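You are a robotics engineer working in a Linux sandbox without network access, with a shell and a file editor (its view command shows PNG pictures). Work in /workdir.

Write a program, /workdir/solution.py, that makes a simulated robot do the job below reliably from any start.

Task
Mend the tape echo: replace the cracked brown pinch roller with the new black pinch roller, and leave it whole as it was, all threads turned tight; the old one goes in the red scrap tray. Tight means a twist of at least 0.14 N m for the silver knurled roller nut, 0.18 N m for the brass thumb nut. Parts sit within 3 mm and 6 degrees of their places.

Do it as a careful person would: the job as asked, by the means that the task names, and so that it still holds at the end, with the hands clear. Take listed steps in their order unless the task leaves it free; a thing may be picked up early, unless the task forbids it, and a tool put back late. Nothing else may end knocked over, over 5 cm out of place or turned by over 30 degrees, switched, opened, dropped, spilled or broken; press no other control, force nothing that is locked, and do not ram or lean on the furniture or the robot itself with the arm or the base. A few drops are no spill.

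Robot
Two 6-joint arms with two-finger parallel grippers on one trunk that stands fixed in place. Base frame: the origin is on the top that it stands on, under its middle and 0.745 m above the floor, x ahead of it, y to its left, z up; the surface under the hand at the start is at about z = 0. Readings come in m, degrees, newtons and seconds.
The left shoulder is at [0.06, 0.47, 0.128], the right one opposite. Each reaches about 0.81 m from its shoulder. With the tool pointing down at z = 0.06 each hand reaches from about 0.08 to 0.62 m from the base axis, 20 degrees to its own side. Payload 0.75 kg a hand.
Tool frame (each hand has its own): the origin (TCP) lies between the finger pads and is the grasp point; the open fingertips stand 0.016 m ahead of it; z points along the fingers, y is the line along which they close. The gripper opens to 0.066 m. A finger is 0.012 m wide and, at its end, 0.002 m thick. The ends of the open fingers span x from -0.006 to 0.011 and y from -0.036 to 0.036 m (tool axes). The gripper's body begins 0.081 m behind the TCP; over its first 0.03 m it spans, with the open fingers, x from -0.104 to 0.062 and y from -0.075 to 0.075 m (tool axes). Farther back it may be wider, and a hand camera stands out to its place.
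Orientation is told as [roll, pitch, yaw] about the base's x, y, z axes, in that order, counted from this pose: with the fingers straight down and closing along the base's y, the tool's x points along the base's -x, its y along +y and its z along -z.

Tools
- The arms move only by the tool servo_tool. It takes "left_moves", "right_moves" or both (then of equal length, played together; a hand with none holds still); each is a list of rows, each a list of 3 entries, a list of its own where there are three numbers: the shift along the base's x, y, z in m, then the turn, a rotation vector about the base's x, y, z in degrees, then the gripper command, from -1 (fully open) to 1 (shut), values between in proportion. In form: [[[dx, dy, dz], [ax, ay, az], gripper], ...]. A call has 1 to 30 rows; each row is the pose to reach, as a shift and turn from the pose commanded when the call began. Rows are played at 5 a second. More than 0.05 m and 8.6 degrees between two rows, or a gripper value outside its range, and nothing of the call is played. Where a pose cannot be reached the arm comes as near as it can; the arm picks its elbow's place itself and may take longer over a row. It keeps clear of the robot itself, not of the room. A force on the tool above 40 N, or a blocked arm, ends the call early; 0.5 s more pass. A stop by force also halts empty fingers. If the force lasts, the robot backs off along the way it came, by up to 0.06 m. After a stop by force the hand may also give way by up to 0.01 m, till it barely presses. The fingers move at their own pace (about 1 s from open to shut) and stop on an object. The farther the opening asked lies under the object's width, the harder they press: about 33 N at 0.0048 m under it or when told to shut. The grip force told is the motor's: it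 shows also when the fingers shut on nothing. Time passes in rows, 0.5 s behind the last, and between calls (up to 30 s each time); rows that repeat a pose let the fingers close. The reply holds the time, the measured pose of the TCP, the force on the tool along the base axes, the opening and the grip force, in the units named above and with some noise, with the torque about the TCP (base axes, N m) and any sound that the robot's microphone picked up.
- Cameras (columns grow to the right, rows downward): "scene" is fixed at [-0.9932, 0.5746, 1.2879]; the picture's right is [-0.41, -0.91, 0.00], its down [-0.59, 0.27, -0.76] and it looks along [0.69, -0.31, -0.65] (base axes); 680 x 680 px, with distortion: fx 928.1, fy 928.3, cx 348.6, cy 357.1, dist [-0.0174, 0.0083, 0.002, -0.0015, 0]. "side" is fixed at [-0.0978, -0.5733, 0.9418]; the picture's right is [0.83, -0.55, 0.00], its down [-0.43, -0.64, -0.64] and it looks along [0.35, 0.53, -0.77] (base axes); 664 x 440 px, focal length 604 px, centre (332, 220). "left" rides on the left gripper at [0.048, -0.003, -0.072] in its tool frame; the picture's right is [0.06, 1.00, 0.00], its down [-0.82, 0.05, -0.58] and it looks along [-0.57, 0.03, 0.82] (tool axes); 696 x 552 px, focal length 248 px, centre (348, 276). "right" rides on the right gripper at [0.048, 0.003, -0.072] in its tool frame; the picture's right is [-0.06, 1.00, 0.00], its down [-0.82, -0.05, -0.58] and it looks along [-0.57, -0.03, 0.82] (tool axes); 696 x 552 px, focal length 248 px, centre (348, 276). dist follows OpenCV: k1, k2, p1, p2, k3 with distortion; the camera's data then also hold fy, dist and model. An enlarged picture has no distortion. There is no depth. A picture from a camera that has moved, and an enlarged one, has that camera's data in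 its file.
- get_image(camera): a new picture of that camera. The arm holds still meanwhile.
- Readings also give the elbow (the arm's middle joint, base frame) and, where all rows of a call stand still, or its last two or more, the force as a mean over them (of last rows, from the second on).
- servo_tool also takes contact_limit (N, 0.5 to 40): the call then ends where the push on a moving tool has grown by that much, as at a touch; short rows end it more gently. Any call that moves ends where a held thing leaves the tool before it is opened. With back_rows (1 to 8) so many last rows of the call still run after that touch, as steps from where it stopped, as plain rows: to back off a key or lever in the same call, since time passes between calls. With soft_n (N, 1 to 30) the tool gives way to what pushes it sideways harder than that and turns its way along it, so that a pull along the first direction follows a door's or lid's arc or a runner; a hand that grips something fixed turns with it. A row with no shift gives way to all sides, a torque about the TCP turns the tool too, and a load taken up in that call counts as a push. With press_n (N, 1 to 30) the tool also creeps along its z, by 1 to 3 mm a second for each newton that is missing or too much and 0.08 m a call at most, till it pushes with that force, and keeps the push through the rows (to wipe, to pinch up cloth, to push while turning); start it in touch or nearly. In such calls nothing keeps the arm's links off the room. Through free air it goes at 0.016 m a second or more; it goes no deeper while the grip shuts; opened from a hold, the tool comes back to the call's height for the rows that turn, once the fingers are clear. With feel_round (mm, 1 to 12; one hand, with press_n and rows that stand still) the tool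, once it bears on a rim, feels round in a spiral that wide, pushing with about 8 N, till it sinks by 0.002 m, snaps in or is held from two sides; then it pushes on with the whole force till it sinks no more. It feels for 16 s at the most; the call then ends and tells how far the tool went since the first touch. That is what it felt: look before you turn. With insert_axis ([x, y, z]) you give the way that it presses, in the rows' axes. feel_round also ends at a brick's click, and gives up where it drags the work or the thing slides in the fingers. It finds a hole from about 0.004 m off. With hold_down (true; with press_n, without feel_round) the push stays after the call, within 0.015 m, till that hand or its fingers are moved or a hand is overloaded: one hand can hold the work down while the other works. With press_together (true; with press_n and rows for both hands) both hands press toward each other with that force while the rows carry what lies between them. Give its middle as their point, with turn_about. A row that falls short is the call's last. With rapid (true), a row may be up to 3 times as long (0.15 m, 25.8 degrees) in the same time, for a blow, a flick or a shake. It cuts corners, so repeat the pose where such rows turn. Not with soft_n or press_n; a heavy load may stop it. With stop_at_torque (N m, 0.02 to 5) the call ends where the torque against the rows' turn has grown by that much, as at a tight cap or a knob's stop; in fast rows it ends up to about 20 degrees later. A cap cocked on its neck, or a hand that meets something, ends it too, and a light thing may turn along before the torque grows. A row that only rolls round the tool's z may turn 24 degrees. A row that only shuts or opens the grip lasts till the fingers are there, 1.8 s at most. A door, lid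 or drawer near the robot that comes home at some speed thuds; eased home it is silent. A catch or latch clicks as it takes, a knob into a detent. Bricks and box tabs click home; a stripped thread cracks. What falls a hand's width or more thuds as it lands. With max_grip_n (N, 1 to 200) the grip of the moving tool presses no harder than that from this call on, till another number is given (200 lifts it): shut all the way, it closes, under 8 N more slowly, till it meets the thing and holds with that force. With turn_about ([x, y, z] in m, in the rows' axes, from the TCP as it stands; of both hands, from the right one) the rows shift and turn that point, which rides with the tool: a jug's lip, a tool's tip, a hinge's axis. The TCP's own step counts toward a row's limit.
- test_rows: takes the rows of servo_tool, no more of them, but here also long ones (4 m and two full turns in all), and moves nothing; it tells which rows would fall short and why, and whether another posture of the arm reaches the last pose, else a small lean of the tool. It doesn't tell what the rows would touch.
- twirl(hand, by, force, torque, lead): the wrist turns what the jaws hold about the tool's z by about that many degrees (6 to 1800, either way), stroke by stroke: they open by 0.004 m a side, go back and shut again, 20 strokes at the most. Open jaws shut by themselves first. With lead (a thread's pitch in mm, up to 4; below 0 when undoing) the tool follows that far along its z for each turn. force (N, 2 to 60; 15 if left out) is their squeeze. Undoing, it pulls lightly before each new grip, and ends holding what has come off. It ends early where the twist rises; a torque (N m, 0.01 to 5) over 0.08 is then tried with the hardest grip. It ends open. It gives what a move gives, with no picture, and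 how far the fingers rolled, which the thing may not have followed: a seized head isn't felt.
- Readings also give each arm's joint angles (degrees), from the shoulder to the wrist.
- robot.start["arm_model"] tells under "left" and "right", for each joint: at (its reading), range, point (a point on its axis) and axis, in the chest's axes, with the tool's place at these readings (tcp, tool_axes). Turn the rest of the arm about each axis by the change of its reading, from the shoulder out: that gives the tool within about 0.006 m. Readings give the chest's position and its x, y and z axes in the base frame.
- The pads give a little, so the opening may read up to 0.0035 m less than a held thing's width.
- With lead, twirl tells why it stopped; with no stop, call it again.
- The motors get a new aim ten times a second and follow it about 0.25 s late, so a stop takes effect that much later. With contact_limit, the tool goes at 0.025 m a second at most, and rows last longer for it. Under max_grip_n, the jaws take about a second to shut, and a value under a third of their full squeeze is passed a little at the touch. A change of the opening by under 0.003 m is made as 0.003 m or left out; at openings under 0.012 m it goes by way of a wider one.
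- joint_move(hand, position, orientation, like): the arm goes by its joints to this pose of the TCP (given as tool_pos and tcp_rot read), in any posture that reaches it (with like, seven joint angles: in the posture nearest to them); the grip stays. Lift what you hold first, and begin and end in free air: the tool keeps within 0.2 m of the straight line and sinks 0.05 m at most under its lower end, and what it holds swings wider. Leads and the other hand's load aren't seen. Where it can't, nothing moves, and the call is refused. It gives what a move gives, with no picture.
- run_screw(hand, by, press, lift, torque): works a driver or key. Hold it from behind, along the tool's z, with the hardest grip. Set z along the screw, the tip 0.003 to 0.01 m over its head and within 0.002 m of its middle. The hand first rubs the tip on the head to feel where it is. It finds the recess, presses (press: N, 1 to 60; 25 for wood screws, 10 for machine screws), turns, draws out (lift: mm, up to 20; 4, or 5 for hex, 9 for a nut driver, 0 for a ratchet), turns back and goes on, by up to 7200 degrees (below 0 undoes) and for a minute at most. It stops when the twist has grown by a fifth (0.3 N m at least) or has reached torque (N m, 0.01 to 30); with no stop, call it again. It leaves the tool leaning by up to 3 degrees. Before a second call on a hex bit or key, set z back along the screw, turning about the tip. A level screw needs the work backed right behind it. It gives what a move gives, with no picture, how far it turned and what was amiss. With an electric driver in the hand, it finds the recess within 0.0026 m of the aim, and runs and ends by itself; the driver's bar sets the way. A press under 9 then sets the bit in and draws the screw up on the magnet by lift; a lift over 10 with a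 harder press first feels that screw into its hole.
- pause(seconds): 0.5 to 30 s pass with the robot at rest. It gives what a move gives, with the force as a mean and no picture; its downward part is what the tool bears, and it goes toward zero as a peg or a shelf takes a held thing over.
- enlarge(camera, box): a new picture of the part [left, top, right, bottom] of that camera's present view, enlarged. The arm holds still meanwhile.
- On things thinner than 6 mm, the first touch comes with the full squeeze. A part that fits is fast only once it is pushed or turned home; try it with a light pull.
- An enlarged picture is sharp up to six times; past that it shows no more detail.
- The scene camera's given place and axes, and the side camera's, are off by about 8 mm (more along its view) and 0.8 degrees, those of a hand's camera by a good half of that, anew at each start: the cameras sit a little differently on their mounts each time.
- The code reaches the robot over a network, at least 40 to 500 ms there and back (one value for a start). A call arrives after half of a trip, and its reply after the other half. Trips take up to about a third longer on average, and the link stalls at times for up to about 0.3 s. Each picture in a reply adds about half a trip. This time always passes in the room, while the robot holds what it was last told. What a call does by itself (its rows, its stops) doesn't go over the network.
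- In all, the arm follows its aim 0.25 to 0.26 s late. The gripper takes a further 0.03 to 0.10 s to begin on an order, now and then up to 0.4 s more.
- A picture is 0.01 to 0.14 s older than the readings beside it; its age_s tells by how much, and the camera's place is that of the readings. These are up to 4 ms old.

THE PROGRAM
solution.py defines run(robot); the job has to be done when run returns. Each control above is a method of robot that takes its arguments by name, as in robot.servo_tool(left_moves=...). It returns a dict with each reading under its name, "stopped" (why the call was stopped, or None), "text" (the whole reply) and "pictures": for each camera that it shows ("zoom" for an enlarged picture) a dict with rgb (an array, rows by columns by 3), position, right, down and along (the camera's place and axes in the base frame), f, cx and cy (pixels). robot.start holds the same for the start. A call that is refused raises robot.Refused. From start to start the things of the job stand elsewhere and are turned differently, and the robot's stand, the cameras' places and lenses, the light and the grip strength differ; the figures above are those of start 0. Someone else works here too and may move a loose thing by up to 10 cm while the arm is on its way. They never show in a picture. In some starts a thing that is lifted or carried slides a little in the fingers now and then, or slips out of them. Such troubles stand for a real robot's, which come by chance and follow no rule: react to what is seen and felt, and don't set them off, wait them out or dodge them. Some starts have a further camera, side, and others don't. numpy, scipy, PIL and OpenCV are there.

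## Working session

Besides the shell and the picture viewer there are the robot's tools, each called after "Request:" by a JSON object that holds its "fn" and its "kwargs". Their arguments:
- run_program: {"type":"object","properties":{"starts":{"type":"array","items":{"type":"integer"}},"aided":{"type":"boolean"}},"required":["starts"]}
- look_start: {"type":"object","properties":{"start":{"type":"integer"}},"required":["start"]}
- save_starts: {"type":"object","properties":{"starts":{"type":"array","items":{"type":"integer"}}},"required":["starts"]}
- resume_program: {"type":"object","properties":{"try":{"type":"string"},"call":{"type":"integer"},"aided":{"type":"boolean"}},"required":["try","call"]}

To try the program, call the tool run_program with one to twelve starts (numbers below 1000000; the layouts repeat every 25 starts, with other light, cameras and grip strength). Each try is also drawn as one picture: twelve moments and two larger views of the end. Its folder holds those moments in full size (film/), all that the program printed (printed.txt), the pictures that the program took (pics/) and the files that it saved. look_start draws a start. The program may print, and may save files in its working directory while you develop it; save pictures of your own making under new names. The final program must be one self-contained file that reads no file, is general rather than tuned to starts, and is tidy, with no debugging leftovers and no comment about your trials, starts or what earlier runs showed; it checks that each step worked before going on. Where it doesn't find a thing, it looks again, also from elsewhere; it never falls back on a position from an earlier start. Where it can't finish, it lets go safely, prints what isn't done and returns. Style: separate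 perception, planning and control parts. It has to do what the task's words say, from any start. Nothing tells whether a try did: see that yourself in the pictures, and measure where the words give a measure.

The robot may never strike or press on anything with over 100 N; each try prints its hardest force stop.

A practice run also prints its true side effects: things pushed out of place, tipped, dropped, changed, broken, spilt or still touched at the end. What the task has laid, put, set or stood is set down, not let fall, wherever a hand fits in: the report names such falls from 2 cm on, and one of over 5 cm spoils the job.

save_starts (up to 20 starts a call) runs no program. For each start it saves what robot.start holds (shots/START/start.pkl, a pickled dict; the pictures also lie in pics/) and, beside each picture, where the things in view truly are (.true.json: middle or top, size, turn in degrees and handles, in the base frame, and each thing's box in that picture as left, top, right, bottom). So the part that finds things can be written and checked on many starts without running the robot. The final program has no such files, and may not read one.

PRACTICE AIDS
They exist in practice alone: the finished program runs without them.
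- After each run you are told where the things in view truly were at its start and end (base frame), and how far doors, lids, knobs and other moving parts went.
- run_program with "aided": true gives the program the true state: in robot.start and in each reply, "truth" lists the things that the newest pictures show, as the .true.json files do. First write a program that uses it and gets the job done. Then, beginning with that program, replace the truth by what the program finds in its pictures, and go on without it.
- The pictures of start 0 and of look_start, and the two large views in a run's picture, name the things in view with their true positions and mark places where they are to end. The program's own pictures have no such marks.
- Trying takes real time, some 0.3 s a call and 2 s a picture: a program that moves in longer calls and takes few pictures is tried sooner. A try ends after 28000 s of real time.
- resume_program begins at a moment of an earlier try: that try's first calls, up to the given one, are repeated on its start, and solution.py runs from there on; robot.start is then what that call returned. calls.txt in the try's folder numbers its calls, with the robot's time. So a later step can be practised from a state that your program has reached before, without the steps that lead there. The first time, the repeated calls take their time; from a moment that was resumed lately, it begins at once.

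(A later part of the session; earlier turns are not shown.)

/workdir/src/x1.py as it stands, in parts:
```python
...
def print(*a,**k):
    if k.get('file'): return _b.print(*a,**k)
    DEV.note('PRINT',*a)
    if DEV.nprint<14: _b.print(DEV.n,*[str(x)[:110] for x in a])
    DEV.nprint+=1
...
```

```bash
cd /workdir && cat src/h_job.py src/e_plan.py
```

```text
# ======================================================================
# The job
# ======================================================================

ATTEMPTS = 7


class Repair:
    """The steps of the repair. One hand works at a time, and each step can be begun again after a setback."""

    def __init__(self, robot):
        self.setbacks = (Setback, robot.Refused)
        self.bench = Bench()
        self.right, self.left = Worker(robot, "right", self.bench), Worker(robot, "left", self.bench)
        self.busy = self.right

    def steps(self):
        bench = self.bench
        upper = [*bench.thumb_nuts, bench.lid, bench.cover, bench.roller_nut, bench.spacer]
        return ([("find the tape echo", self.find_deck), ("find the new roller", self.survey_right),
                 ("find the scrap tray", self.survey_left)]
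                + [(f"take off the {part.name}", partial(self.set_aside, part)) for part in upper]
                + [("put the old roller in the scrap tray", self.scrap_old_roller)]
                + [(f"fit the {part.name}", partial(self.fit, part)) for part in [bench.new_roller] + upper[::-1]]
                + [("take the hands away", self.right.rest)])

    def attempt(self, step):
        """Does a step, freeing the hand and beginning again after each setback."""
        for again in range(ATTEMPTS):
            try:
                if again:
                    self.busy.back_off()
                step()
                return True
            except self.setbacks as setback:
                print(f"Setback: {setback}")
        return False

    def give_up(self):
        """Lays down what is held and takes the hand away."""
        if self.busy.hand.load:
            self.attempt(self.busy.lay_aside)
        self.attempt(self.busy.rest)

    # ---- sharing the work between the hands

    def other(self, worker):
        return self.left if worker is self.right else self.right

    def turn_to(self, worker):
        if worker is not self.busy:
            self.busy.rest()
            self.busy = worker
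        return worker

    def locate(self, part):
        """Searches for a part whose place is not known, with the busy hand and then with the other."""
        if part.pose is None and not self.busy.search(part):
            if self.busy.hand.load or not self.turn_to(self.other(self.busy)).search(part):
                raise Setback(f"the {part.name} is not in sight")

    def fetch(self, worker, part):
        """Gets a part into a worker's hand, by way of the other hand where that is needed."""
        helper = self.other(worker)
        if part not in (worker.hand.load, helper.hand.load):
            self.locate(part)
            direct = worker is self.right if part.on_pins else worker.can_take(part) or not helper.can_take(part)
            self.turn_to(worker if direct else helper).take(part)
        if helper.hand.load is part:
            place = plan_handover(helper.hand, worker.hand, part, self.bench)
            if place is None:
                raise Setback(f"there is no place to hand over the {part.name}")
            helper.put(place)
            self.locate(part)
            self.turn_to(worker).take(part)

    # ---- the steps

    def find_deck(self):
        right, left = self.right, self.left
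        left.find_mount(left.resting_pose())
        right.find_mount(right.lookout(LOOKOUTS["right"][0]))
        right.search_deck([right.lookout(place) for place in LOOKOUTS["right"]])
        right.calibrate([down_pose(place, right.hand.bearing(np.array(place)) - np.radians(roll))
                         for place, roll in GAUGING_VIEWS])

    def survey_right(self):
        right, bench, pictures = self.turn_to(self.right), self.bench, []
        for place in LOOKOUTS["right"][:3]:
            right.travel(right.lookout(place))
            pictures.append(right.hand.look())
            if bench.new_roller.pose is None:
                right.spot(bench.new_roller, pictures[-1], right.hand.position)
        bench.table = TableMap(pictures)
        if bench.new_roller.pose is None and not right.search(bench.new_roller):
            raise Setback("the new roller is not in sight")

    def survey_left(self):
        left = self.turn_to(self.left)
        left.hand.frame = self.right.hand.frame
        views = left.views_of((-0.02, 0.02, DECK_TOP), 0.26)
        left.search_deck(views)
        left.calibrate(views[1:])
        self.locate(self.bench.tray)

    def set_aside(self, part):
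        self.fetch(self.right, part)
        self.right.lay_aside()
        self.locate(part)

    def scrap_old_roller(self):
        left, roller, tray = self.left, self.bench.old_roller, self.bench.tray
        self.fetch(left, roller)
        if tray.pose is not None:
            left.travel(left.hand.eased(down_pose(tray.position + [0, 0, 0.13], left.hand.bearing(tray.position))))
            left.see(tray)
        self.locate(tray)
        left.put(raised(tray.pose, tray.FLOOR))
        self.locate(roller)
        if not tray.holds(roller):
            raise Setback("the old roller is not in the tray")

    def fit(self, part):
        right = self.right
        self.fetch(right, part)
        if isinstance(part, Disc):
            right.travel(raised(right.hand.pose, 0.02))
            right.observe()
            if not right.holds_square:
                self.set_aside(part)
                self.fetch(right, part)
        right.install(part)


def run(robot):
    repair = Repair(robot)
    steps = repair.steps()
    for done, (_, step) in enumerate(steps):
        if not repair.attempt(step):
            repair.give_up()
            print("Not done: " + "; ".join(name for name, _ in steps[done:]))
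            return
    print("Done: the tape echo has its new pinch roller, and the old one is in the scrap tray.")

# ======================================================================
# Planning: grips, places and ways that are clear and within reach
# ======================================================================

SPARE = 0.014              # how much wider than a part the fingers open
GRIP_HEIGHT = 0.018        # the TCP above a disc's lower face
LID_PITCH = np.radians(14)  # lets the camera see the deck's front edge past the held lid

# Places on the deck's top where a disc can wait: clear of the lid, and under it.
OUTER_SLOTS = ((-0.085, -0.060), (-0.085, -0.110))
INNER_SLOTS = ((-0.043, 0.028), (0.040, 0.028), (-0.043, -0.075), (0.040, -0.075), (-0.043, 0.075),
               (0.040, 0.075), (-0.030, 0.113), (0.030, 0.113), (0.030, -0.113))


def robot_solids(frame):
    """The mast and the arms' bases, with the room that the robot keeps around them."""
    solids = [column((0, 0), 0.055, 0.11), column((0, 0), 0.042, 0.7)]
    for y in (-0.47, 0.47):
        solids += [column((0.06, y), 0.088, 0.165), column((0.06, y), 0.062, 0.3)]
    return [Solid(frame @ solid.pose, solid.half, solid.height, solid.radius) for solid in solids]


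def clearance(points, solids):
    """For each set of points, its least distance from the solids."""
    return np.min([np.maximum(*solid.gaps(points)) for solid in solids], axis=(0, -1))


def grips(part):
    """The ways to hold a part: tool poses in its frame, each with its cost."""
    if isinstance(part, Lid):
        middle = (0, 0, part.height + 0.012)
        return [(down_pose(middle, yaw, pitch) @ pose((-0.003, 0, -0.008)), cost)
                for yaw, pitch, cost in ((0, LID_PITCH, 0), (0, 0, 3), (0, -0.4, 4), (np.pi, -LID_PITCH, 5))]
    if isinstance(part, Box):
        return [(down_pose((0, 0, part.height - 0.004), yaw, pitch), 6 * abs(pitch))
                for yaw in (np.pi / 2, -np.pi / 2) for pitch in (0, 0.3, -0.3)]
    ways = []
    for pitch in np.radians([0, 15, -15, 30, -30, 45, -45]):
        tool = down_pose((0, 0, part.height / 2), 0, pitch) @ pose((-0.004 * (pitch != 0), 0, 0))
        lowest = carry(tool, BLADE_TIP)[:, 2].min()
        tool = backed(tool, (GRIP_HEIGHT - FINGERTIP - lowest) / np.cos(pitch))
        ways += [(flat_pose((0, 0, 0), yaw) @ tool, 1.5 * (pitch != 0) + abs(pitch))
                 for yaw in np.radians(np.arange(0, 360, 15))]
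    return ways


def best_tool(hand, options, part, place, bench, roll=0.0):
    """Of tool poses with costs at a part's place, the cheapest that is clear and within reach, with its cost."""
    tools = np.array([tool for tool, _ in options])
    points = gripper_points(min(part.width + SPARE, FULL_OPENING)) @ tools[:, :3, :3].transpose(0, 2, 1)
    points = points + tools[:, None, :3, 3]
    solids = [solid for solid in bench.solids(part) + robot_solids(hand.frame)
              if solid.gaps(tools[0, :3, 3])[0] < 0.2] or [DECK_BODY]
    beside = np.linalg.norm(points - tools[:, None, :3, 3], axis=2) < 0.05
    floor = np.where(beside, carry(place, part.hull())[:, 2].min() + 0.0005, 0.012)
    free = (clearance(points, solids) > 0.0005) & (points[..., 2] > floor).all(1)
    crowding = np.clip(1 - clearance(points + [0, 0, 0.006], solids) / 0.0075, 0, 1)
    costs = [cost + 1.5 * lean_of(tool) + 3 * crowded + 0.2 * abs(hand.roll_at(tool) - roll)
             for (tool, cost), crowded in zip(options, crowding)]
    for k in np.argsort(costs):
        upright = tools[k][2, 2] < -np.cos(np.radians(50))
        if free[k] and upright and hand.reaches(tools[k]) and hand.reaches(raised(tools[k], 0.02)):
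            return tools[k], costs[k]
    return None


def plan_grip(hand, part, place, bench, shunned=(), roll=0.0):
    """How to take a part at a pose, away from the tool poses at which that has failed."""
    options = [(place @ grip, cost) for grip, cost in grips(part)]
    for failed in shunned:
        options = [(tool, cost + 2 * (tool[:3, 1] @ failed[:3, 1]) ** 8) for tool, cost in options]
    return best_tool(hand, options, part, place, bench, roll)


def plan_put(hand, place, bench, roll=0.0):
    """How to hold the load so that it is just above a pose; a disc may lie turned any way."""
    yaws = np.radians(np.arange(0, 360, 15)) if isinstance(hand.load, Disc) else [0]
    options = [(place @ flat_pose((0, 0, 0.003), yaw) @ inv(hand.held), 0) for yaw in yaws]
    return best_tool(hand, options, hand.load, place, bench, roll)


def free_slots(part, bench):
    """The places on the deck where a disc can wait without being in the way."""
    needs_lid_on = part in bench.thumb_nuts or bench.lid.at_home
    places = [pose((*slot, DECK_TOP)) for slot in OUTER_SLOTS + (() if needs_lid_on else INNER_SLOTS)]
    others = [other for other in bench.parts if other is not part and other.pose is not None]
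    return [place for place in places
            if all(other.gaps(place[:3, 3])[0] > part.radius + 0.012 or other.top < DECK_TOP for other in others)]


def table_spots(hand, part, bench):
    """Poses on the bare table that have room for a part, the handiest first."""
    places = hand.shoulder * [1, 1, 0] + grid((-0.52, 0.52), (-0.52, 0.52), 0.012)
    distance = np.linalg.norm((places - hand.shoulder)[:, :2], axis=1)
    places = places[(distance > 0.2) & (distance < 0.5) & (bench.table.room_at(places) > part.extent.min())]
    others = [other for other in bench.parts if other is not part and other.pose is not None]
    inside = grid(*np.outer(part.extent, (-1, 1)), 0.012)
    spots = []
    for yaw in np.radians([0, 20, -20, 45, -45, 70, -70]) if isinstance(part, Box) else [0]:
        points = places[:, None] + carry(flat_pose((0, 0, 0), yaw), inside)
        room = bench.table.room_at(points).min(1)
        for other in others + [DECK_BODY]:
            wanted = 0.045 if other is bench.new_roller else 0.015
            room = np.minimum(room, other.gaps(points)[0].min(1) - wanted)
        cost = np.linalg.norm(places, axis=1) + 0.03 * abs(yaw) + 12 * np.clip(0.035 - room, 0, 1)
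        spots += [(cost[k], flat_pose(places[k], yaw)) for k in np.flatnonzero(room > 0.008)]
    return [spot for _, spot in sorted(spots, key=lambda spot: spot[0])[:300:5]]


def plan_rest(hand, part, bench):
    """Where to lay the load aside so that the same hand can take it again."""
    slots = free_slots(part, bench) if isinstance(part, Disc) else []
    slots.sort(key=lambda place: norm(place[:3, 3] - hand.position) + 0.1 * (tuple(place[:2, 3]) in OUTER_SLOTS))
    for places in (lambda: slots, lambda: table_spots(hand, part, bench)):
        for place in places():
            if plan_put(hand, place, bench):
                again = plan_grip(hand, part, place, bench)
                if again and again[1] < 2.2:
                    return place
    return None


def plan_handover(giver, taker, part, bench):
    """The place on the deck where one hand best leaves its load for the other."""
    offers = []
    for place in free_slots(part, bench):
        put = plan_put(giver, place, bench)
        grip = put and plan_grip(taker, part, place, bench)
        if grip:
            offers.append((put[1] + grip[1] + 3 * norm(place[:3, 3] - taker.shoulder), place))
    return min(offers, key=lambda offer: offer[0])[1] if offers else None


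def plan_view(hand, target, height, side):
    """A pose from which the camera, so high above a point, sees it clear of the fingers; or None.

    side is the angle by which the hand is turned out of the arm's plane.
    """
    bearing = hand.bearing(target)
    upright = down_pose((0, 0, 0), bearing + side)[:3, :3]
    clear = upright @ [-0.15, 0, 1]
    for short in sorted(np.arange(-0.2, 0.3, 0.02), key=abs):
        sight = np.array([short * np.cos(bearing), short * np.sin(bearing), -height])
        rotation = Rotation.align_vectors([sight], [clear])[0].as_matrix() @ upright
        view = pose(target - sight - rotation @ hand.mount[:3, 3], rotation)
        body = carry(view, gripper_points(FULL_OPENING))
        if hand.reaches(view) and clearance(body[None], robot_solids(hand.frame))[0] > 0.01:
            return view
    return None


def passing_height(hand, goal, bench):
    """How high the TCP has to be for the gripper and its load to pass over everything on the way."""
    points = gripper_points(max(hand.opening, (1 - hand.command) / 2 * FULL_OPENING))
    if hand.load:
        points = np.vstack([points, carry(hand.held, hand.load.hull()), hand.held[:3, 3]])
    start = hand.pose
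    leg = twist(goal, start)
    rolled = hand.roll_at(goal) - hand.joints[5]
    if abs(rolled) > np.pi:
        spins = [-hand.sense * rolled * share for share in np.linspace(0, 1, 40)]
        tools = [twisted(start, np.r_[leg[:3] * k / 39, 0, 0, spin]) for k, spin in enumerate(spins)]
    else:
        tools = [twisted(start, leg * share) for share in np.linspace(0, 1, 12 + int(norm(leg[:2]) / 0.01))]
    swept = np.vstack([carry(at_height(tool, 0), points) for tool in tools])
    floor = np.full(len(swept), 0.035 if norm(leg[:2]) > 0.04 else -0.01)
    for solid in bench.solids():
        near = solid.gaps(swept * [1, 1, 0] + [0, 0, solid.position[2]])[0] < 0.012
        floor[near] = np.maximum(floor[near], solid.top)
    return (floor - swept[:, 2]).max() + 0.009
```

```bash
cd /workdir && cat src/c_models.py src/d_find.py
```

```text
# ======================================================================
# Perception: the shapes of the gripper, the deck and the parts
#
# Poses are given in the deck's frame, which lies on the table under the
# middle of the lid, with x pointing away from the knobs.
# ======================================================================

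FINGERTIP = 0.016
FULL_OPENING = 0.066
DECK = (-0.109, 0.061, -0.135, 0.135)
DECK_TOP = 0.070
STUDS, STUD_TOP = ((0.0, 0.076), (0.0, -0.076)), 0.137
SPINDLE, SPINDLE_TOP = (0.0, -0.024), 0.107
CLIPS, CLIP_TOP = ((0.0, 0.046), (0.0, -0.046)), 0.078
KNOBS = ((-0.082, -0.005), (-0.082, 0.045), (-0.082, 0.095))


def finger_edges(eye):
    """The silhouette of the open fingers as their hand's camera sees it, in the tool's frame."""
    one = np.vstack([line((0.0091, 0.00015, 0.0159), (-0.0007, 0.00015, 0.0159), 0.0011, 0.002),
                     line((-0.0007, 0.00015, 0.0159), (-0.0136, 0.0037, -0.020), 0.0018, 0.002),
                     line((0.0091, 0.0024, 0.0159), (0.0148, 0.0141, -0.012), 0.0015, 0.002)])
    one[:, 1] += FULL_OPENING / 2
    return np.vstack([one, one * [1, -1, 1, 1, -1, 1]])


BLADE_TIP = np.array([(0.0091, 0, 0.016), (0.0091, 0.0024, 0.016), (-0.0007, 0, 0.016), (-0.0007, 0.0024, 0.016)])
BLADE_ROOT = np.array([(0.0195, 0.001, -0.035), (0.0195, 0.024, -0.035),
                       (-0.0215, 0.0045, -0.042), (-0.0215, 0.03, -0.042)])


def finger_hulls(opening):
    """Convex bodies in the tool's frame that hide what the fingers and their carriages hide."""
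    carriage = np.array([(x, y, z) for x, z in ((0.022, -0.036), (0.024, -0.056), (-0.06, -0.05), (-0.06, -0.075))
                         for y in (0.002, 0.12)])
    return [(body + [0, opening / 2, 0]) * [1, side, 1]
            for body in (np.vstack([BLADE_TIP, BLADE_ROOT]), carriage) for side in (1, -1)]


def gripper_points(opening):
    """Points on those sides of the gripper that could meet something, in the tool's frame."""
    finger = np.vstack([np.linspace(BLADE_TIP, BLADE_ROOT, 12).reshape(-1, 3),
                        grid((-0.025, 0.022), (0.005, 0.04), 0.012, -0.045)]) + [0, opening / 2, 0]
    return np.vstack([finger, finger * [1, -1, 1], grid((0.04, 0.068), (-0.024, 0.024), 0.012, -0.058),
                      outline(-0.104, 0.062, -0.075, 0.075, -0.081, 0.02, 0)[:, :3]])


class Solid:
    """An upright prism with rounded corners that stands on the origin of its pose."""

    def __init__(self, place, half, height, radius=0.0):
        self.pose, self.half, self.height, self.radius = place, np.array(half, float), height, radius

    @property
    def position(self):
        return self.pose[:3, 3]

    @property
    def extent(self):
        return self.half + self.radius

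    @property
    def top(self):
        return carry(self.pose, self.hull())[:, 2].max()

    def hull(self):
        """Points around its foot and its top, in its own frame."""
        rim = outline(-self.half[0], self.half[0], -self.half[1], self.half[1], 0, 0.008, 0)[:, :3] \
            if self.half.any() else ring((0, 0, 0), self.radius, 16)[:, :3]
        return np.vstack([rim, rim + [0, 0, self.height]])

    def gaps(self, points):
        """How far points lie beside it, and how far above or below it."""
        local = carry(inv(self.pose), points)
        return (np.linalg.norm(np.maximum(abs(local[..., :2]) - self.half, 0), axis=-1) - self.radius,
                abs(local[..., 2] - self.height / 2) - self.height / 2)

    def hides(self, points, eye):
        """Which points have it between them and the eye."""
        points, eye = carry(inv(self.pose), points), carry(inv(self.pose), eye)
        ray = np.where(abs(eye - points) < 1e-9, 1e-9, eye - points)
        a = (np.r_[0.0005 - self.extent, 0] - points) / ray
        b = (np.r_[self.extent, self.height] - 0.0005 - points) / ray
        enter, leave = np.minimum(a, b).max(1), np.maximum(a, b).min(1)
        return (enter < leave) & (leave > 0.004) & (enter < 1)


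def column(place, radius, height):
    return Solid(pose((*place, 0)), (0, 0), height, radius)


def block(place, half, height):
    return Solid(pose((*place, 0)), half, height)


def rectangle(half_x, half_y, z, step=0.004):
    return outline(-half_x, half_x, -half_y, half_y, z, step)


DECK_BODY = block((np.mean(DECK[:2]), 0), (np.ptp(DECK[:2]) / 2, DECK[3]), DECK_TOP)
DECK_FITTINGS = ([column(stud, 0.003, STUD_TOP) for stud in STUDS] + [column(knob, 0.012, 0.088) for knob in KNOBS]
                 + [column(SPINDLE, 0.003, SPINDLE_TOP), block((0, 0.018), (0.005, 0.025), 0.091)]
                 + [block(clip, (0.021, 0.002), CLIP_TOP) for clip in CLIPS])
DECK_RIM = outline(*DECK, DECK_TOP - 0.003)
DECK_PLATE = np.vstack([rectangle(0.0524, 0.0954, DECK_TOP), rectangle(0.0272, 0.053, DECK_TOP)])
DECK_WELL = rectangle(0.0242, 0.0502, DECK_TOP)


class Part(Solid):
    """A thing to be found. Its pose is where it was last seen, home is where it belongs.

    Its mouth is the point at which its pins enter it, and pin_top is how high those stand.
    """

    def __init__(self, name, home, pin_top, half, height, radius=0.0):
        super().__init__(None if home is None else pose(home), half, height, radius)
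        self.name, self.home, self.pin_top = name, self.pose, pin_top
        self.mouth = np.zeros(3)
        self.last_pose = None

    def forget(self):
        """It is no longer where it was seen."""
        if self.pose is not None:
            self.last_pose, self.pose = self.pose, None

    @property
    def on_pins(self):
        return self.home is not None and self.pose is not None and norm((self.pose - self.home)[:2, 3]) < 0.003

    @property
    def at_home(self):
        return self.on_pins and abs(self.pose - self.home)[2, 3] < 0.003 and lean_of(self.pose) < np.radians(3)

    def solids(self):
        return [self]

    def has_colour(self, colour):
        return True


class Disc(Part):
    """A nut, the spacer or a roller. Its frame lies in the middle of its lower face."""

    BORE = 0.00325

    def __init__(self, name, home, pin_top, radius, height, hub=None, bevel=0.0):
        super().__init__(name, home, pin_top, (0, 0), height, radius)
        self.width, self.grip_depth = 2 * radius - 0.0017, height - 0.002
        self.face = np.vstack([ring((0, 0, height - bevel), radius, 48)]
                              + [ring((0, 0, height), r, 20) for r in (self.BORE, hub) if r])
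        self.foot = ring((0, 0, bevel), radius, 48)

    def model(self, eye):
        sight = eye - self.foot[:, :3]
        facing = (self.foot[:, :2] / self.radius * sight[:, :2]).sum(1) > 0.15 * np.linalg.norm(sight, axis=1)
        return np.vstack([self.face, self.foot[facing]])

    def rests(self):
        """The ways it may lie: flat, or leaning on something."""
        return [np.eye(4)] + [pose((0, 0, 0.003), turn([0.55 * np.cos(a), 0.55 * np.sin(a), 0]))
                              for a in np.radians(np.arange(0, 360, 45))]


class Nut(Disc):
    """A disc with a thread. tight is the twist that it needs."""

    PITCH, TURNS = 0.001, 6.4

    def __init__(self, name, home, pin_top, radius, tight):
        super().__init__(name, home, pin_top, radius, 0.011)
        self.tight = tight

    def undone_by(self, turns):
        """Its pose on the thread so many turns from its seat."""
        return raised(self.home, self.PITCH * np.clip(turns, 0, self.TURNS))


class Box(Part):
    """A part with square corners. Its frame lies in the middle of its lower side."""

    def __init__(self, name, home, pin_top, half, height):
        super().__init__(name, home, pin_top, half, height)
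        self.width, self.grip_depth = 2 * half[0] - 0.001, 0.02
        self.face = rectangle(*half, height)
        self.foot = rectangle(*half, 0)
        self.outward = np.cross(self.foot[:, 3:], [0, 0, 1.0])

    def model(self, eye):
        sight = eye - self.foot[:, :3]
        facing = (self.outward * sight).sum(1) > 0.08 * np.linalg.norm(sight, axis=1)
        return np.vstack([self.face, self.foot[facing]])

    def rests(self):
        return [flat_pose((0, 0, 0), yaw) for yaw in np.radians(np.arange(-90, 90, 10))]


class Lid(Box):
    """A box with a handle on top and two holes for the studs."""

    HANDLE, HANDLE_HEIGHT = (0.0065, 0.028), 0.022

    def __init__(self, name, home, pin_top, half, height):
        super().__init__(name, home, pin_top, half, height)
        self.width, self.grip_depth = 2 * self.HANDLE[1], 0.02
        self.mouth = np.array([0, 0, height - 0.005])
        self.face = np.vstack([self.face] + [ring((*stud, height), 0.004, 10) for stud in STUDS])
        self.handle = Solid(pose((0, 0, height)), self.HANDLE, self.HANDLE_HEIGHT)

    def model(self, eye):
        edges = super().model(eye)
        return edges[~self.handle.hides(edges[:, :3], eye)]

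    def solids(self):
        return [self, Solid(self.pose @ self.handle.pose, self.HANDLE, self.HANDLE_HEIGHT)]


class Tray(Box):
    """A red box that is open at the top."""

    FLOOR = 0.004

    def solids(self):
        x, y = self.half - 0.002
        walls = [((side * x, 0), (0.002, y)) for side in (1, -1)] + [((0, side * y), (x, 0.002)) for side in (1, -1)]
        return [Solid(self.pose @ pose((*place, 0)), half, self.height) for place, half in walls]

    def holds(self, part):
        return self.gaps(part.position)[0] <= 0 and part.position[2] < self.height

    def has_colour(self, colour):
        red, green, blue = colour
        return red > 1.3 * green and red - green > 2.5 * (green - blue)


class Bench:
    """The deck and the parts, as they were last seen."""

    def __init__(self):
        self.thumb_nuts = [Nut(f"{side} brass thumb nut", (*stud, 0.125), STUD_TOP, 0.014, tight=0.18)
                           for side, stud in zip(("left", "right"), STUDS)]
        self.lid = Lid("lid", (0, 0, DECK_TOP), STUD_TOP, (0.05, 0.0932), 0.055)
        self.cover = Box("head cover", (0, 0, DECK_TOP), CLIP_TOP, (0.024, 0.05), 0.046)
        self.roller_nut = Nut("silver roller nut", (*SPINDLE, 0.098), SPINDLE_TOP, 0.0125, tight=0.14)
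        self.spacer = Disc("spacer", (*SPINDLE, 0.088), SPINDLE_TOP, 0.0111, 0.010)
        self.old_roller = Disc("old roller", (*SPINDLE, 0.074), SPINDLE_TOP, 0.016, 0.014, hub=0.0075, bevel=0.0005)
        self.new_roller = Disc("new roller", (*SPINDLE, 0.074), SPINDLE_TOP, 0.016, 0.014, hub=0.0075, bevel=0.0013)
        self.new_roller.pose = None
        self.tray = Tray("scrap tray", None, None, (0.05, 0.06), 0.03)
        self.parts = [*self.thumb_nuts, self.lid, self.cover, self.roller_nut, self.spacer,
                      self.old_roller, self.new_roller, self.tray]
        self.table = None

    def solids(self, without=None):
        standing = [part for part in self.parts if part.pose is not None and part is not without]
        return [DECK_BODY] + DECK_FITTINGS + [solid for part in standing for solid in part.solids()]

    def support(self, places, without=None):
        """The height of the broad surface under each place."""
        height = np.zeros(len(places))
        for solid in self.solids(without):
            if solid.extent.min() > 0.02:
                height = np.where(solid.gaps(places)[0] <= 0, np.maximum(height, solid.top), height)
        return height

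    def deck_model(self, eye):
        """The edges of the deck, and of what is fastened on it, that an eye can see."""
        if self.lid.at_home:
            top = rectangle(*self.lid.half, self.lid.height)
            edges = [DECK_RIM, np.hstack([carry(at_height(levelled(self.lid.pose), DECK_TOP), top[:, :3]), top[:, 3:]])]
        elif self.cover.at_home:
            edges = [DECK_RIM, DECK_PLATE, rectangle(*self.cover.half, DECK_TOP + self.cover.height)]
        else:
            edges = [DECK_RIM, DECK_PLATE, DECK_WELL]
        edges = np.vstack(edges)
        for part in self.parts:
            if part.pose is not None:
                for solid in part.solids():
                    edges = edges[~solid.hides(edges[:, :3], eye)]
        return edges

# ======================================================================
# Perception: finding things
# ======================================================================

COARSE = (10, 8, 8, 6, 6, 4, 4, 3, 3, 2, 2, 1.4, 1)
FINE = (3, 3, 2, 2, 1.4, 1)


def sweep(picture, model, rests, places, blur, count, is_round=False):
    """Tries a model in every way of lying at every place, and gives the likeliest poses.

    A round thing has edges in all directions, so edges that all run one way count against it.
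    """
    eye = picture.camera[:3, 3]
    steep = np.linalg.norm((eye - places)[:, :2], axis=1) < 1.1 * (eye - places)[:, 2]
    places = places[steep & (abs(picture.project(places) - picture.centre) < picture.centre).all(1)]
    field = picture.edge_field(blur)
    merits = np.zeros((len(rests), len(places)))
    tiles = np.floor(places[:, :2] / 0.08) @ [1, 100]
    for tile in np.unique(tiles):
        some = places[tiles == tile]
        for k, rest in enumerate(rests):
            edges = model(carry(inv(rest), eye - some.mean(0)))[::3]
            pixels = picture.project(some[:, None] + carry(rest, edges[:, :3]))
            along = picture.project(some[:, None] + carry(rest, edges[:, :3] + 0.001 * edges[:, 3:])) - pixels
            along = along @ [1, 1j]
            across = -(along / (abs(along) + 1e-9)) ** 2
            agreement = (picture.sample(field, pixels) @ [1, -1j] * across).real.clip(0)
            merits[k, tiles == tile] = agreement.mean(1) - is_round * abs((agreement * across).mean(1))
    merit, found = merits.max(0), []
    while len(found) < count and (merit > 0).any():
        k = merit.argmax()
        found.append(pose(places[k]) @ rests[merits[:, k].argmax()])
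        merit[np.linalg.norm(places - places[k], axis=1) < 0.022] = 0
    return found


def fit_in(picture, model, guess, spread, pivot, blurs):
    """Fits a model near a guessed pose."""
    return Fit(picture, model, inv(picture.camera) @ guess, spread, pivot).search(blurs).refine()


def find_deck(picture, bench, places):
    """Searches a whole picture for the deck."""
    rests = [flat_pose((0, 0, -DECK_TOP), yaw) for yaw in np.radians(np.arange(-180, 180, 10))]
    fits = [fit_in(picture, bench.deck_model, guess, [0.01, 0.01, 0.008, 0.05, 0.05, 0.08], (0, 0, 0.1), COARSE)
            for guess in sweep(picture, bench.deck_model, rests, places + [0, 0, DECK_TOP], 5, 6)]
    fits = [fit for fit in fits if fit.share > 0.82 and fit.matched > 170]
    return max(fits, key=lambda fit: fit.matched * fit.share ** 2, default=None)


def fit_part(picture, part, guess, shift, height, lean, blurs=FINE, share=0.6):
    """Fits a part near a guessed pose, and gives None unless most of its edges are there."""
    spin = 1e-4 if isinstance(part, Disc) else max(lean, 10 * shift)
    fit = fit_in(picture, part.model, guess, [shift, shift, height, lean, lean, spin], (0, 0, part.height), blurs)
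    found = fit.share > share and fit.matched > 30 and abs(fit.state[2]) < 0.003 + 4 * height
    return fit if found and part.has_colour(picture.colour_at(carry(fit.place, part.face[:, :3] * 0.7))) else None


def likely_poses(picture, part, bench, around, reach):
    """Where in a picture a part might lie, within reach of a point."""
    step = 0.004 if isinstance(part, Disc) else 0.008
    places = around * [1, 1, 0] + grid((-reach, reach), (-reach, reach), step)
    places[:, 2] = np.maximum(bench.support(places, part), 0.004)
    for other in bench.solids(part):
        if other.radius > 0.01:
            places = places[(other.gaps(places)[0] > 0.008) | (places[:, 2] > other.top)]
    blur = np.clip(0.4 * step * picture.f / (picture.camera[2, 3] - 0.03), 1.2, 5)
    return sweep(picture, part.model, part.rests(), places, blur, 4, isinstance(part, Disc))


class TableMap:
    """How far each place on the table lies from anything that is not bare table."""

    CELL, REACH = 0.004, 0.8

    def __init__(self, pictures):
        span = (-self.REACH, self.REACH)
        places = grid(span, span, self.CELL)
        side = round(np.sqrt(len(places)))
        bare = np.any([self._bare(picture, places) for picture in pictures], 0).reshape(side, side)
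        self.room = cv2.distanceTransform(bare.astype(np.uint8), cv2.DIST_L2, 5) * self.CELL

    @staticmethod
    def _bare(picture, places):
        """Bare table is the widest warm and bright patch that has no edges but those of its grain."""
        shade = cv2.GaussianBlur(np.log(picture.image + 20), (0, 0), 1.0)
        slope = np.sqrt((cv2.Sobel(shade, -1, 1, 0) ** 2 + cv2.Sobel(shade, -1, 0, 1) ** 2).mean(2)) / 8
        red, green, blue = picture.image.transpose(2, 0, 1)
        warm = (red > 0.35 * np.percentile(red[picture.clear > 0], 85)) & (red > 0.9 * green) & (red > 1.1 * blue)
        smooth = cv2.erode(((slope < 0.016) & warm) * picture.clear, np.ones((3, 3)))
        labels, stats = cv2.connectedComponentsWithStats(smooth, connectivity=4)[1:3]
        areas = np.r_[0, stats[1:, cv2.CC_STAT_AREA]]
        patch = (areas[labels] > max(0.4 * areas.max(), 1)).astype(np.uint8)
        patch = cv2.morphologyEx(patch, cv2.MORPH_CLOSE, np.ones((13, 13))) * (slope < 0.04) * picture.clear
        sight = places - picture.camera[:3, 3]
        steep = np.linalg.norm(sight[:, :2], axis=1) < -1.5 * sight[:, 2]
        return steep & picture.shows(picture.project(places), patch)

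    def room_at(self, points):
        index = np.round((points[..., :2] + self.REACH) / self.CELL).astype(int).clip(0, len(self.room) - 1)
        return self.room[index[..., 0], index[..., 1]]
```

```bash
cd /workdir && cat src/b_edges.py src/dev.py src/res.py src/x1.py src/x2.py rep.py tr.sh ed.py
```

```text
# ======================================================================
# Perception: fitting edge models to pictures
# ======================================================================

def line(start, end, step=0.004, trim=0.003):
    """Samples along a straight edge, as rows of point and tangent."""
    start, end = np.array(start, float), np.array(end, float)
    length = norm(end - start)
    tangent = (end - start) / length
    along = np.linspace(trim, length - trim, max(2, int(length / step)))
    return np.hstack([start + along[:, None] * tangent, np.tile(tangent, (len(along), 1))])


def outline(x0, x1, y0, y1, z, step=0.004, trim=0.003):
    corners = [(x0, y0, z), (x1, y0, z), (x1, y1, z), (x0, y1, z)]
    return np.vstack([line(corners[i - 1], corners[i], step, trim) for i in range(4)])


def ring(centre, radius, count=32):
    angle = np.arange(count) * 2 * np.pi / count
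    radial = np.stack([np.cos(angle), np.sin(angle), 0 * angle], 1)
    return np.hstack([centre + radius * radial, np.cross([0, 0, 1.0], radial)])


class Picture:
    """A picture, its camera, and a mask of the pixels that show the room."""

    def __init__(self, data):
        self.rgb = np.asarray(data["rgb"])
        self.image = cv2.GaussianBlur(self.rgb.astype(np.float32), (0, 0), 0.7)
        self.f = float(data["f"])
        self.centre = np.array([data["cx"], data["cy"]]) - 0.5
        u, _, v = np.linalg.svd(np.array([data["right"], data["down"], data["along"]]).T)
        self.told = pose(data["position"], u @ v)
        self.camera = self.told
        self.clear = np.zeros(self.rgb.shape[:2], np.uint8)
        self.clear[4:-4, 4:-4] = 1

    def pixels(self, seen):
        """Pixels of points given in the camera's frame."""
        return seen[..., :2] / np.maximum(seen[..., 2:], 1e-3) * self.f + self.centre

    def project(self, points):
        return self.pixels(carry(inv(self.camera), points))

    def shows(self, pixels, mask=None):
        mask = self.clear if mask is None else mask
        index = np.round(pixels).astype(int)
        return mask[index[..., 1].clip(0, mask.shape[0] - 1), index[..., 0].clip(0, mask.shape[1] - 1)] > 0

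    def colour_at(self, points):
        pixels = self.project(points)
        colours = self.sample(self.image, pixels[None])[0]
        return np.median(colours[self.shows(pixels)] if self.shows(pixels).any() else colours, 0)

    def cover(self, points, margin=4):
        """Masks the convex hull of some points."""
        hull = cv2.convexHull(self.project(points).clip(-20000, 20000).astype(np.int32))
        cv2.fillConvexPoly(self.clear, hull, 0)
        cv2.polylines(self.clear, [hull], True, 0, 2 * margin)

    def sample(self, image, pixels):
        pixels = pixels.astype(np.float32)
        return cv2.remap(image, pixels[..., 0], pixels[..., 1], cv2.INTER_LINEAR)

    def edge_field(self, blur):
        """Edge strength by direction (doubled angle), evened out between strong and faint edges."""
        image = cv2.GaussianBlur(self.image, (0, 0), 0.7)
        gx, gy = cv2.Sobel(image, -1, 1, 0) / 8, cv2.Sobel(image, -1, 0, 1) / 8
        xx, xy, yy = (gx * gx).sum(2), (gx * gy).sum(2), (gy * gy).sum(2)
        weight = self.clear / (xx + yy + 9)
        return cv2.GaussianBlur(np.dstack([(xx - yy) * weight, 2 * xy * weight]), (0, 0), blur) * blur

    def edges_near(self, pixels, normals, reach):
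        """The offset along each normal to the best edge within reach, and that edge's contrast."""
        steps = np.arange(-reach - 1, reach + 1.01, 0.5)
        sideways = normals[:, ::-1] * [-1, 1]
        profile = sum(self.sample(self.image, (pixels + k * sideways)[:, None] + steps[:, None] * normals[:, None])
                      for k in (-1.2, 0, 1.2)) / 3
        slope = np.linalg.norm(profile[:, 2:] - profile[:, :-2], axis=2)
        before, here, after, steps = slope[:, :-2], slope[:, 1:-1], slope[:, 2:], steps[2:-2]
        merit = ((here > before) & (here >= after)) * np.sqrt(here) * np.exp(-0.5 * (steps / reach) ** 2)
        best = (np.arange(len(pixels)), merit.argmax(1))
        bend = np.minimum(before[best] - 2 * here[best] + after[best], -1e-6)
        fraction = np.clip(0.5 * (before[best] - after[best]) / bend, -1, 1)
        return steps[best[1]] + 0.5 * fraction, np.where(merit[best] > 0, here[best], 0)


class Fit:
    """Fits a model's pose in the camera's frame to the edges of a picture.

    model(eye) gives the edge samples that can be seen from a point of the model's frame.
    spread is the uncertainty of the guess: shifts along and turns about the model's axes,
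    the turns taken about the pivot.
    """

    def __init__(self, picture, model, guess, spread, pivot=(0, 0, 0)):
        self.picture, self.model, self.guess = picture, model, guess
        self.spread, self.pivot = np.array(spread, float), np.array(pivot, float)
        self.state = np.zeros(6)
        self.matched, self.share, self.covariance = 0, 0.0, np.diag(self.spread ** 2)

    @property
    def pose(self):
        rotation = turn(self.state[3:])
        return self.guess @ pose(self.pivot + self.state[:3] - rotation @ self.pivot, rotation)

    @property
    def place(self):
        """The model's pose in the frame in which the camera is given."""
        return self.picture.camera @ self.pose

    def _pixels(self, points, states):
        rotations = Rotation.from_rotvec(states[:, 3:]).as_matrix()
        moved = (points - self.pivot) @ rotations.transpose(0, 2, 1) + self.pivot + states[:, None, :3]
        return self.picture.pixels(carry(self.guess, moved))

    def _samples(self):
        placed = self.pose
        edges = self.model(inv(placed)[:3, 3])
        seen = carry(placed, edges[:, :3])
        pixels = self.picture.pixels(seen)
        tangents = self.picture.pixels(carry(placed, edges[:, :3] + 1e-4 * edges[:, 3:])) - pixels
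        tangents /= np.linalg.norm(tangents, axis=1)[:, None] + 1e-12
        keep = (seen[:, 2] > 0.02) & self.picture.shows(pixels)
        return edges[keep, :3], pixels[keep], tangents[keep, ::-1] * [1, -1]

    def search(self, blurs=(4, 4, 3, 3, 2, 2, 1.4, 1.4, 1, 1), crowd=600):
        """Looks for the best pose all over the spread, by evolving a crowd of poses."""
        points, _, normals = self._samples()
        if len(points) < 8:
            return self
        facing = np.stack([normals[:, 0] ** 2 - normals[:, 1] ** 2, 2 * normals[:, 0] * normals[:, 1]], 1)
        random = np.random.default_rng(0)
        states = random.normal(size=(4 * crowd, 6)) * self.spread
        fields = {blur: self.picture.edge_field(blur) for blur in set(blurs)}
        for blur in blurs:
            merit = (self.picture.sample(fields[blur], self._pixels(points, states)) * facing).sum(2)
            merit = merit.clip(0).mean(1) - 0.003 * ((states / self.spread) ** 2).sum(1)
            best = states[np.argsort(-merit)[:crowd // 8]]
            a, b, c = best[random.integers(len(best), size=(3, crowd))]
            states = np.vstack([best, a + 0.5 * (b - c) + 0.02 * self.spread * random.normal(size=(crowd, 6))])
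        self.state = best[0]
        return self

    def refine(self, reaches=(4, 3, 2)):
        """Snaps the model onto the nearest edges and counts the samples that found one."""
        prior = np.diag(self.spread ** -2.0)
        for reach in reaches:
            points, pixels, normals = self._samples()
            expected = len(points)
            if expected < 8:
                self.matched, self.share = 0, 0.0
                return self
            offsets, contrast = self.picture.edges_near(pixels, normals, reach)
            keep = contrast > 2.5
            points, normals, found = points[keep], normals[keep], (pixels + offsets[:, None] * normals)[keep]
            for step in range(6):
                probes = self.state + np.vstack([np.zeros(6), 1e-6 * np.eye(6)])
                misses = ((self._pixels(points, probes) - found) * normals).sum(2)
                miss, slope = misses[0], (misses[1:] - misses[0]).T / 1e-6
                weight = (1 + (miss / max(0.7, 0.6 * reach * 0.7 ** step)) ** 2) ** -2 * 2
                information = slope.T @ (slope * weight[:, None]) + prior
                self.state = self.state - np.linalg.solve(information, slope.T @ (weight * miss) + prior @ self.state)
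        self.matched = int((abs(miss) < 1.0).sum())
        self.share = self.matched / expected
        self.covariance = inv(information)
        return self

    @property
    def doubt(self):
        """How uncertain the pivot's place is after the fit."""
        return float(np.sqrt(np.trace(self.covariance[:3, :3])))


import pickle as _pickle, functools as _ft, traceback as _tb
class Logged:
    def __init__(self, robot, n=0):
        self._r = robot; self.start = robot.start; self.Refused = robot.Refused
        self._f = open('log.pkl','wb'); self.n = n; self.truth = {}; self.depth=0
        self._t = open('trace.txt','w'); self.clock = 0; self.npic=0
        self._dump('start', {}, robot.start)
        globals()['DEV'] = self
    def _dump(self, name, kw, r):
        rr = {k:v for k,v in r.items() if k!='pictures'}
        rr['pictures'] = {c:{a:b for a,b in p.items() if a!='rgb'} for c,p in r.get('pictures',{}).items()}
        _pickle.dump((self.n,name,kw,rr), self._f); self._f.flush()
        self.clock = r.get('clock', self.clock)
        self.truth = r.get('truth') or self.truth
    def note(self, *a):
        a=['['+' '.join('%.1f'%v for v in np.ravel(x))+']' if isinstance(x,(np.ndarray,list)) else ('%.3g'%x if isinstance(x,float) else x) for x in a]
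        print(self.n,'%.0fs'%self.clock,' '*self.depth,*a,file=self._t,flush=True)
    def __getattr__(self, name):
        def call(**kw):
            self.n += 1
            r = getattr(self._r,name)(**kw)
            self._dump(name,kw,r)
            extra=[l for l in r['text'].split('\n') if l and not l.startswith(('left_','right_','clock','chest','left joints','right joints','taken')) and 'of its own' not in l and not r.get('pictures')]
            if r['stopped'] or extra: self.note('<'+name+'>', 'STOP '+str(r['stopped']) if r['stopped'] else '', ' | '.join(x for x in extra if x!=r['stopped'] and str(r['stopped']) not in x)[:300])
            return r
        return call
def mm(tw): return np.r_[tw[:3]*1000,np.degrees(tw[3:])]
def _pp(T): return 'None' if T is None else '(%.1f %.1f %.1f y%.0f l%.1f)'%(*(T[:3,3]*1000),np.degrees(yaw_of(T)),np.degrees(lean_of(T)))
def _hs(h): r=h.reply; d=h.side; return '%s %s F%s Mz%.2f w%.1f g%.0f'%(d[0],_pp(h.pose),np.round(r[d+'_ft_force']).astype(int).tolist(),r[d+'_moment'][2],1000*r[d+'_gripper_width'],r[d+'_grasp_force'])
def _wrap(owner,name,after=None,before=None):
    f=getattr(owner,name) if owner else globals()[name]
    @_ft.wraps(f)
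    def g(*a,**k):
        if before: DEV.note('>'+name,before(*a,**k)); DEV.depth+=1
        n0=DEV.n
        try: r=f(*a,**k)
        finally:
            if before: DEV.depth-=1
        if after:
            t=after(r,DEV.n-n0,*a,**k)
            if t: DEV.note(name,*t)
        return r
    if owner: setattr(owner,name,g)
    else: globals()[name]=g
_wrap(None,'fit_in',lambda f,n,p,model,*a:(getattr(getattr(model,'__self__',0),'name','deck'),mm(f.state),'m%d s%.2f d%.1f'%(f.matched,f.share,f.doubt*1000)))
_wrap(Hand,'nudge',lambda r,n,h,g,*a,**k: VERBOSE and (mm(h.error(g)),_hs(h)))
_wrap(Hand,'settle',lambda r,n,h,g,*a,**k: n and (n,mm(h.error(g))))
_wrap(Hand,'advance',lambda r,n,h,s,*a,**k:(n,'of %.1f left %.1f'%(norm(s)*1e3,r*1e3),_hs(h)))
_wrap(Hand,'roll',lambda r,n,h,*a,**k:('q6 %.1f lead %.1f'%(np.degrees(h.joints[5]),np.degrees(h.lead[5])),_hs(h)))
_wrap(Hand,'grip',lambda r,n,h,*a,**k:(_hs(h),))
_wrap(Worker,'travel',lambda r,n,w,g:(n,_pp(g),'miss %.1f'%(1e3*w.hand.miss(g))))
_wrap(Worker,'see_load',lambda r,n,w,p:('held',_pp(w.hand.held)))
_wrap(Worker,'_note',lambda r,n,w,p,T:(p.name,_pp(p.pose)))
_wrap(Worker,'calibrate',lambda r,n,w,v:(np.degrees(w.hand.offsets),mm(twist(w.hand.mount,w.hand.told_mount)),_pp(inv(w.hand.frame))))
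_wrap(Worker,'find_mount',lambda r,n,w,v:(mm(twist(w.hand.mount,w.hand.told_mount)),))
_wrap(Hand,'press',lambda r,n,h,*a,**k:(_hs(h),))
_wrap(Worker,'stroke',lambda r,n,w,*a,**k:(r[0],r[1]))
_wrap(Worker,'line_up',lambda r,n,w,*a,**k:(n,'load',_pp(w.hand.pose@w.hand.held)))
_wrap(Worker,'lower_to',lambda r,n,w,h,*a,**k:('%.1f: load'%(h*1e3),_pp(w.hand.pose@w.hand.held)))
for _n in ('reach_for','search','unscrew','screw_down','tighten'): _wrap(Worker,_n,None,lambda w,p,*a:p.name)
for _n in ('put','slip_on'): _wrap(Worker,_n,None,lambda w,p,*a:_pp(p))
class _P(_pickle.Pickler):
    def persistent_id(s,o):
        if isinstance(o,Logged): return 'robot'
        if o is DEV.Refused: return 'Setback'
        if isinstance(o,type) and globals().get(o.__name__) is o and o.__module__==__name__: return o.__name__
class _U(_pickle.Unpickler):
    def persistent_load(s,i): return DEV if i=='robot' else globals()[i]
def checkpoint(job,k):
    job.right.hand.grip((1-job.right.hand.command)/2*FULL_OPENING)
    _P(open('ck%d.pkl'%k,'wb')).dump((DEV.n,job)); DEV.note('CHECKPOINT',k)
def restore(robot,path):
    Logged(robot); n,job=_U(open(path,'rb')).load(); DEV.n=n
    for w in (job.right,job.left): w.hand._take(robot.start)
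    for a,b in zip(job.bench.parts,Bench().parts): a.__class__=b.__class__; a.__dict__.update({k:v for k,v in b.__dict__.items() if k not in ('pose','last_pose')})
    job.setbacks=(Setback,robot.Refused); job.busy=getattr(job,'busy',job.right)
    if RESUME[0]<'020': job.right.hand.adrift=True
    return job
RESUME=None
VERBOSE=True
LAST=None
ATTEMPTS=4

import builtins as _b
def print(*a,**k):
    if k.get('file'): return _b.print(*a,**k)
    DEV.note('PRINT',*a)
    if DEV.nprint<14: _b.print(DEV.n,*[str(x)[:110] for x in a])
    DEV.nprint+=1
def run(robot):
    first=0
    if RESUME and robot.start['clock']>0: job=restore(robot,'/workdir/runs/%s/ck%d.pkl'%RESUME); first=RESUME[1]+(2 if RESUME[0]<'020' else 0)
    else: job=Repair(Logged(robot))
    DEV.nprint=0
    for k,(name,step) in list(enumerate(job.steps()))[first:LAST]:
        DEV.note('=====',k,name)
        try: ok=job.attempt(step)
        except Exception as e:
            DEV.note(_tb.format_exc()); print('crashed',name,repr(e)[:200]); return
        if not ok:
            print('NOT DONE',name); job.give_up(); return
        checkpoint(job,k+1)
    print('done')
def run(robot):
    hand=Hand(robot,'right'); hand.anchor(); hand.move(down_pose((.3,-.45,.25),0)); hand.grip(.044)
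    rng=np.random.default_rng(1); out=[]
    sol=robot_solids(np.eye(4))
    while len(out)<420:
        d=rng.uniform(.10,.17); b=rng.uniform(-.3,.9); lean=rng.uniform(0,.85); la=b+rng.normal()*.8
        tool=down_pose((.06+d*np.cos(b),-.47+d*np.sin(b),rng.uniform(.015,.06)),rng.uniform(-np.pi,np.pi))
        tool=twisted(tool,np.r_[0,0,0,-lean*np.sin(la),lean*np.cos(la),0])
        c=clearance(carry(tool,gripper_points(.044))[None],sol)[0]
        if not -.035<c<.012 or not hand.reaches(tool) or abs(hand.roll_at(tool))>2.8: continue
        over=pose((.06+.25*np.cos(b),-.47+.25*np.sin(b),.15),tool[:3,:3])
        rows=[[s[:3].tolist(),np.degrees(s[3:]).tolist(),hand.command] for s in (twist(over,hand.aim),twist(tool,hand.aim))]
        r=robot.test_rows(right_moves=rows)
        out.append((tool,c,r['text']))
    import pickle; pickle.dump(out,open('tests.pkl','wb'))
"""offline replay: current sources + a run's checkpoints and pictures"""
from ana import *
import sys, time
__name__='rep'
exec(''.join(open('src/'+f).read() for f in ['a_head.py','b_edges.py','c_models.py','d_find.py','e_plan.py','f_hand.py','g_work.py','h_job.py']))
class U(pickle.Unpickler):
    def persistent_load(s,i): return None if i=='robot' else globals()[i]
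def ck(run,k): return U(open(f'{run}/ck{k}.pkl','rb')).load()
_logs={}
def log_of(run):
    if run not in _logs: _logs[run]={n:(name,kw,r) for n,name,kw,r in load_log(run)}
    return _logs[run]
def picture_at(run,n,hand,masked=True):
    L=log_of(run); k=n
    while k in L and hand.side+'_tool_pos' not in L[k][2]: k-=1
    if k not in L: k=0
    hand._take(L[k][2])
    c,p=list(L[n][2]['pictures'].items())[0]
    pic=Picture(dict(p,rgb=rgb(p)))
    if c!='zoom': pic.camera=hand.pose@hand.mount
    else:
        k=n
        while 'zoom' in L[k][2]['pictures']: k-=1
        main=list(L[k][2]['pictures'].values())[0]
        pic.camera=hand.pose@hand.mount@inv(Picture(dict(main,rgb=np.zeros((9,9,3),np.uint8))).told)@pic.told
    return hand._masked(pic) if masked else pic
def mm(tw): return np.round(np.r_[tw[:3]*1000,np.degrees(tw[3:])],1)
def crop(pic,point,half,scale,pts=None):
    c=np.round(pic.project(point)).astype(int)
    M=np.array([[scale,0,-(c[0]-half-.5)*scale-.5],[0,scale,-(c[1]-half-.5)*scale-.5]],float)
    im=cv2.warpAffine(pic.rgb[:,:,::-1].copy(),M,(2*half*scale,2*half*scale),flags=cv2.INTER_CUBIC)
    if pts is not None:
        for q in pic.project(pts)@M[:,:2].T+M[:,2]: cv2.circle(im,tuple(np.round(q).astype(int)),1,(0,255,0),-1)
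    return im
#!/bin/bash
# tr.sh run from to [exclude regex]
awk -v a=$2 -v b=$3 '$1+0>=a && $1+0<=b' runs/$1/trace.txt | grep -Ev "${4:-^$}" | cut -c1-175
def sub(f,a,b,cnt=1):
    s=open('/workdir/src/'+f).read(); assert s.count(a)>=1,(f,a)
    assert cnt==0 or s.count(a)==1,(f,a,'many')
    open('/workdir/src/'+f,'w').write(s.replace(a,b))
```

```bash
cd /workdir && cat > t51.py <<'E'
from rep import *
import collections,re
d=pickle.load(open('runs/022_start3/tests.pkl','rb'))
print(len(d))
c=collections.Counter(re.sub(r'[-\d.]+','#',t)[:260] for _,_,t in d)
for k,v in c.most_common(12): print(v,k)
E
python t51.py; ls runs | tail -12; cat t50.py; python t50.py
```

```text
420
245 right hand would fall short: row # (row #: the arm would meet the robot's body; short by # m and # degrees; no clear posture reaches the last pose from here)
100 every row is in reach
67 right hand would fall short: row # (row #: the arm would meet the robot's body; short by # m and # degrees; no clear posture reaches the last pose from here; it does with the tool turned by [#, #, #] degrees about the base axes)
3 right hand would fall short: row #, # (row #: joint # at its end (# is at the shoulder); short by # m and # degrees; no clear posture reaches the last pose from here)
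2 right hand would fall short: row #, # (row #: joint # at its end (# is at the shoulder); short by # m and # degrees; another posture of the arm reaches the last pose)
2 right hand would fall short: row # (row #: joint # at its end (# is at the shoulder); short by # m and # degrees; no clear posture reaches the last pose from here)
1 right hand would fall short: row #, # (row #: joint # at its end (# is at the shoulder); short by # m and # degrees; no clear posture reaches the last pose from here; it does with the tool turned by [#, #, #] degrees about the base axes)
016_start6
017_start6
018_start6
019_start6
020_start6
021_start0
021_start14
021_start18
021_start3
021_start4
021_start9
022_start3
from rep import *
import json
def things(s):
    T={}
    for f in glob.glob(f'shots/{s}/**/*.true.json',recursive=True):
        for t in json.load(open(f))['things']:
            if 'centre' in t: T[(t['name'],tuple(t['centre']))]=t
    return list(T.values())
if len(sys.argv)>1:
  for s in range(20):
    T=things(s); g=lambda n:[t for t in T if n in t['name']]
    r=g('new black'); b=g('board'); nuts=sorted([t['centre'] for t in g('brass')],key=lambda c:-c[1])
    d=lambda c,y:np.hypot(c[0]-.06,c[1]-y)
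    print(s,'roller',(r[0]['centre'],'d %.3f'%d(r[0]['centre'],-.47),r[0]['tilt'],r[0]['yaw']) if r else None,'board',(b[0]['centre'][:2],b[0]['yaw']) if b else None,'left stud R %.2f L %.2f'%(d(nuts[0],-.47),d(nuts[0],.47)))
```

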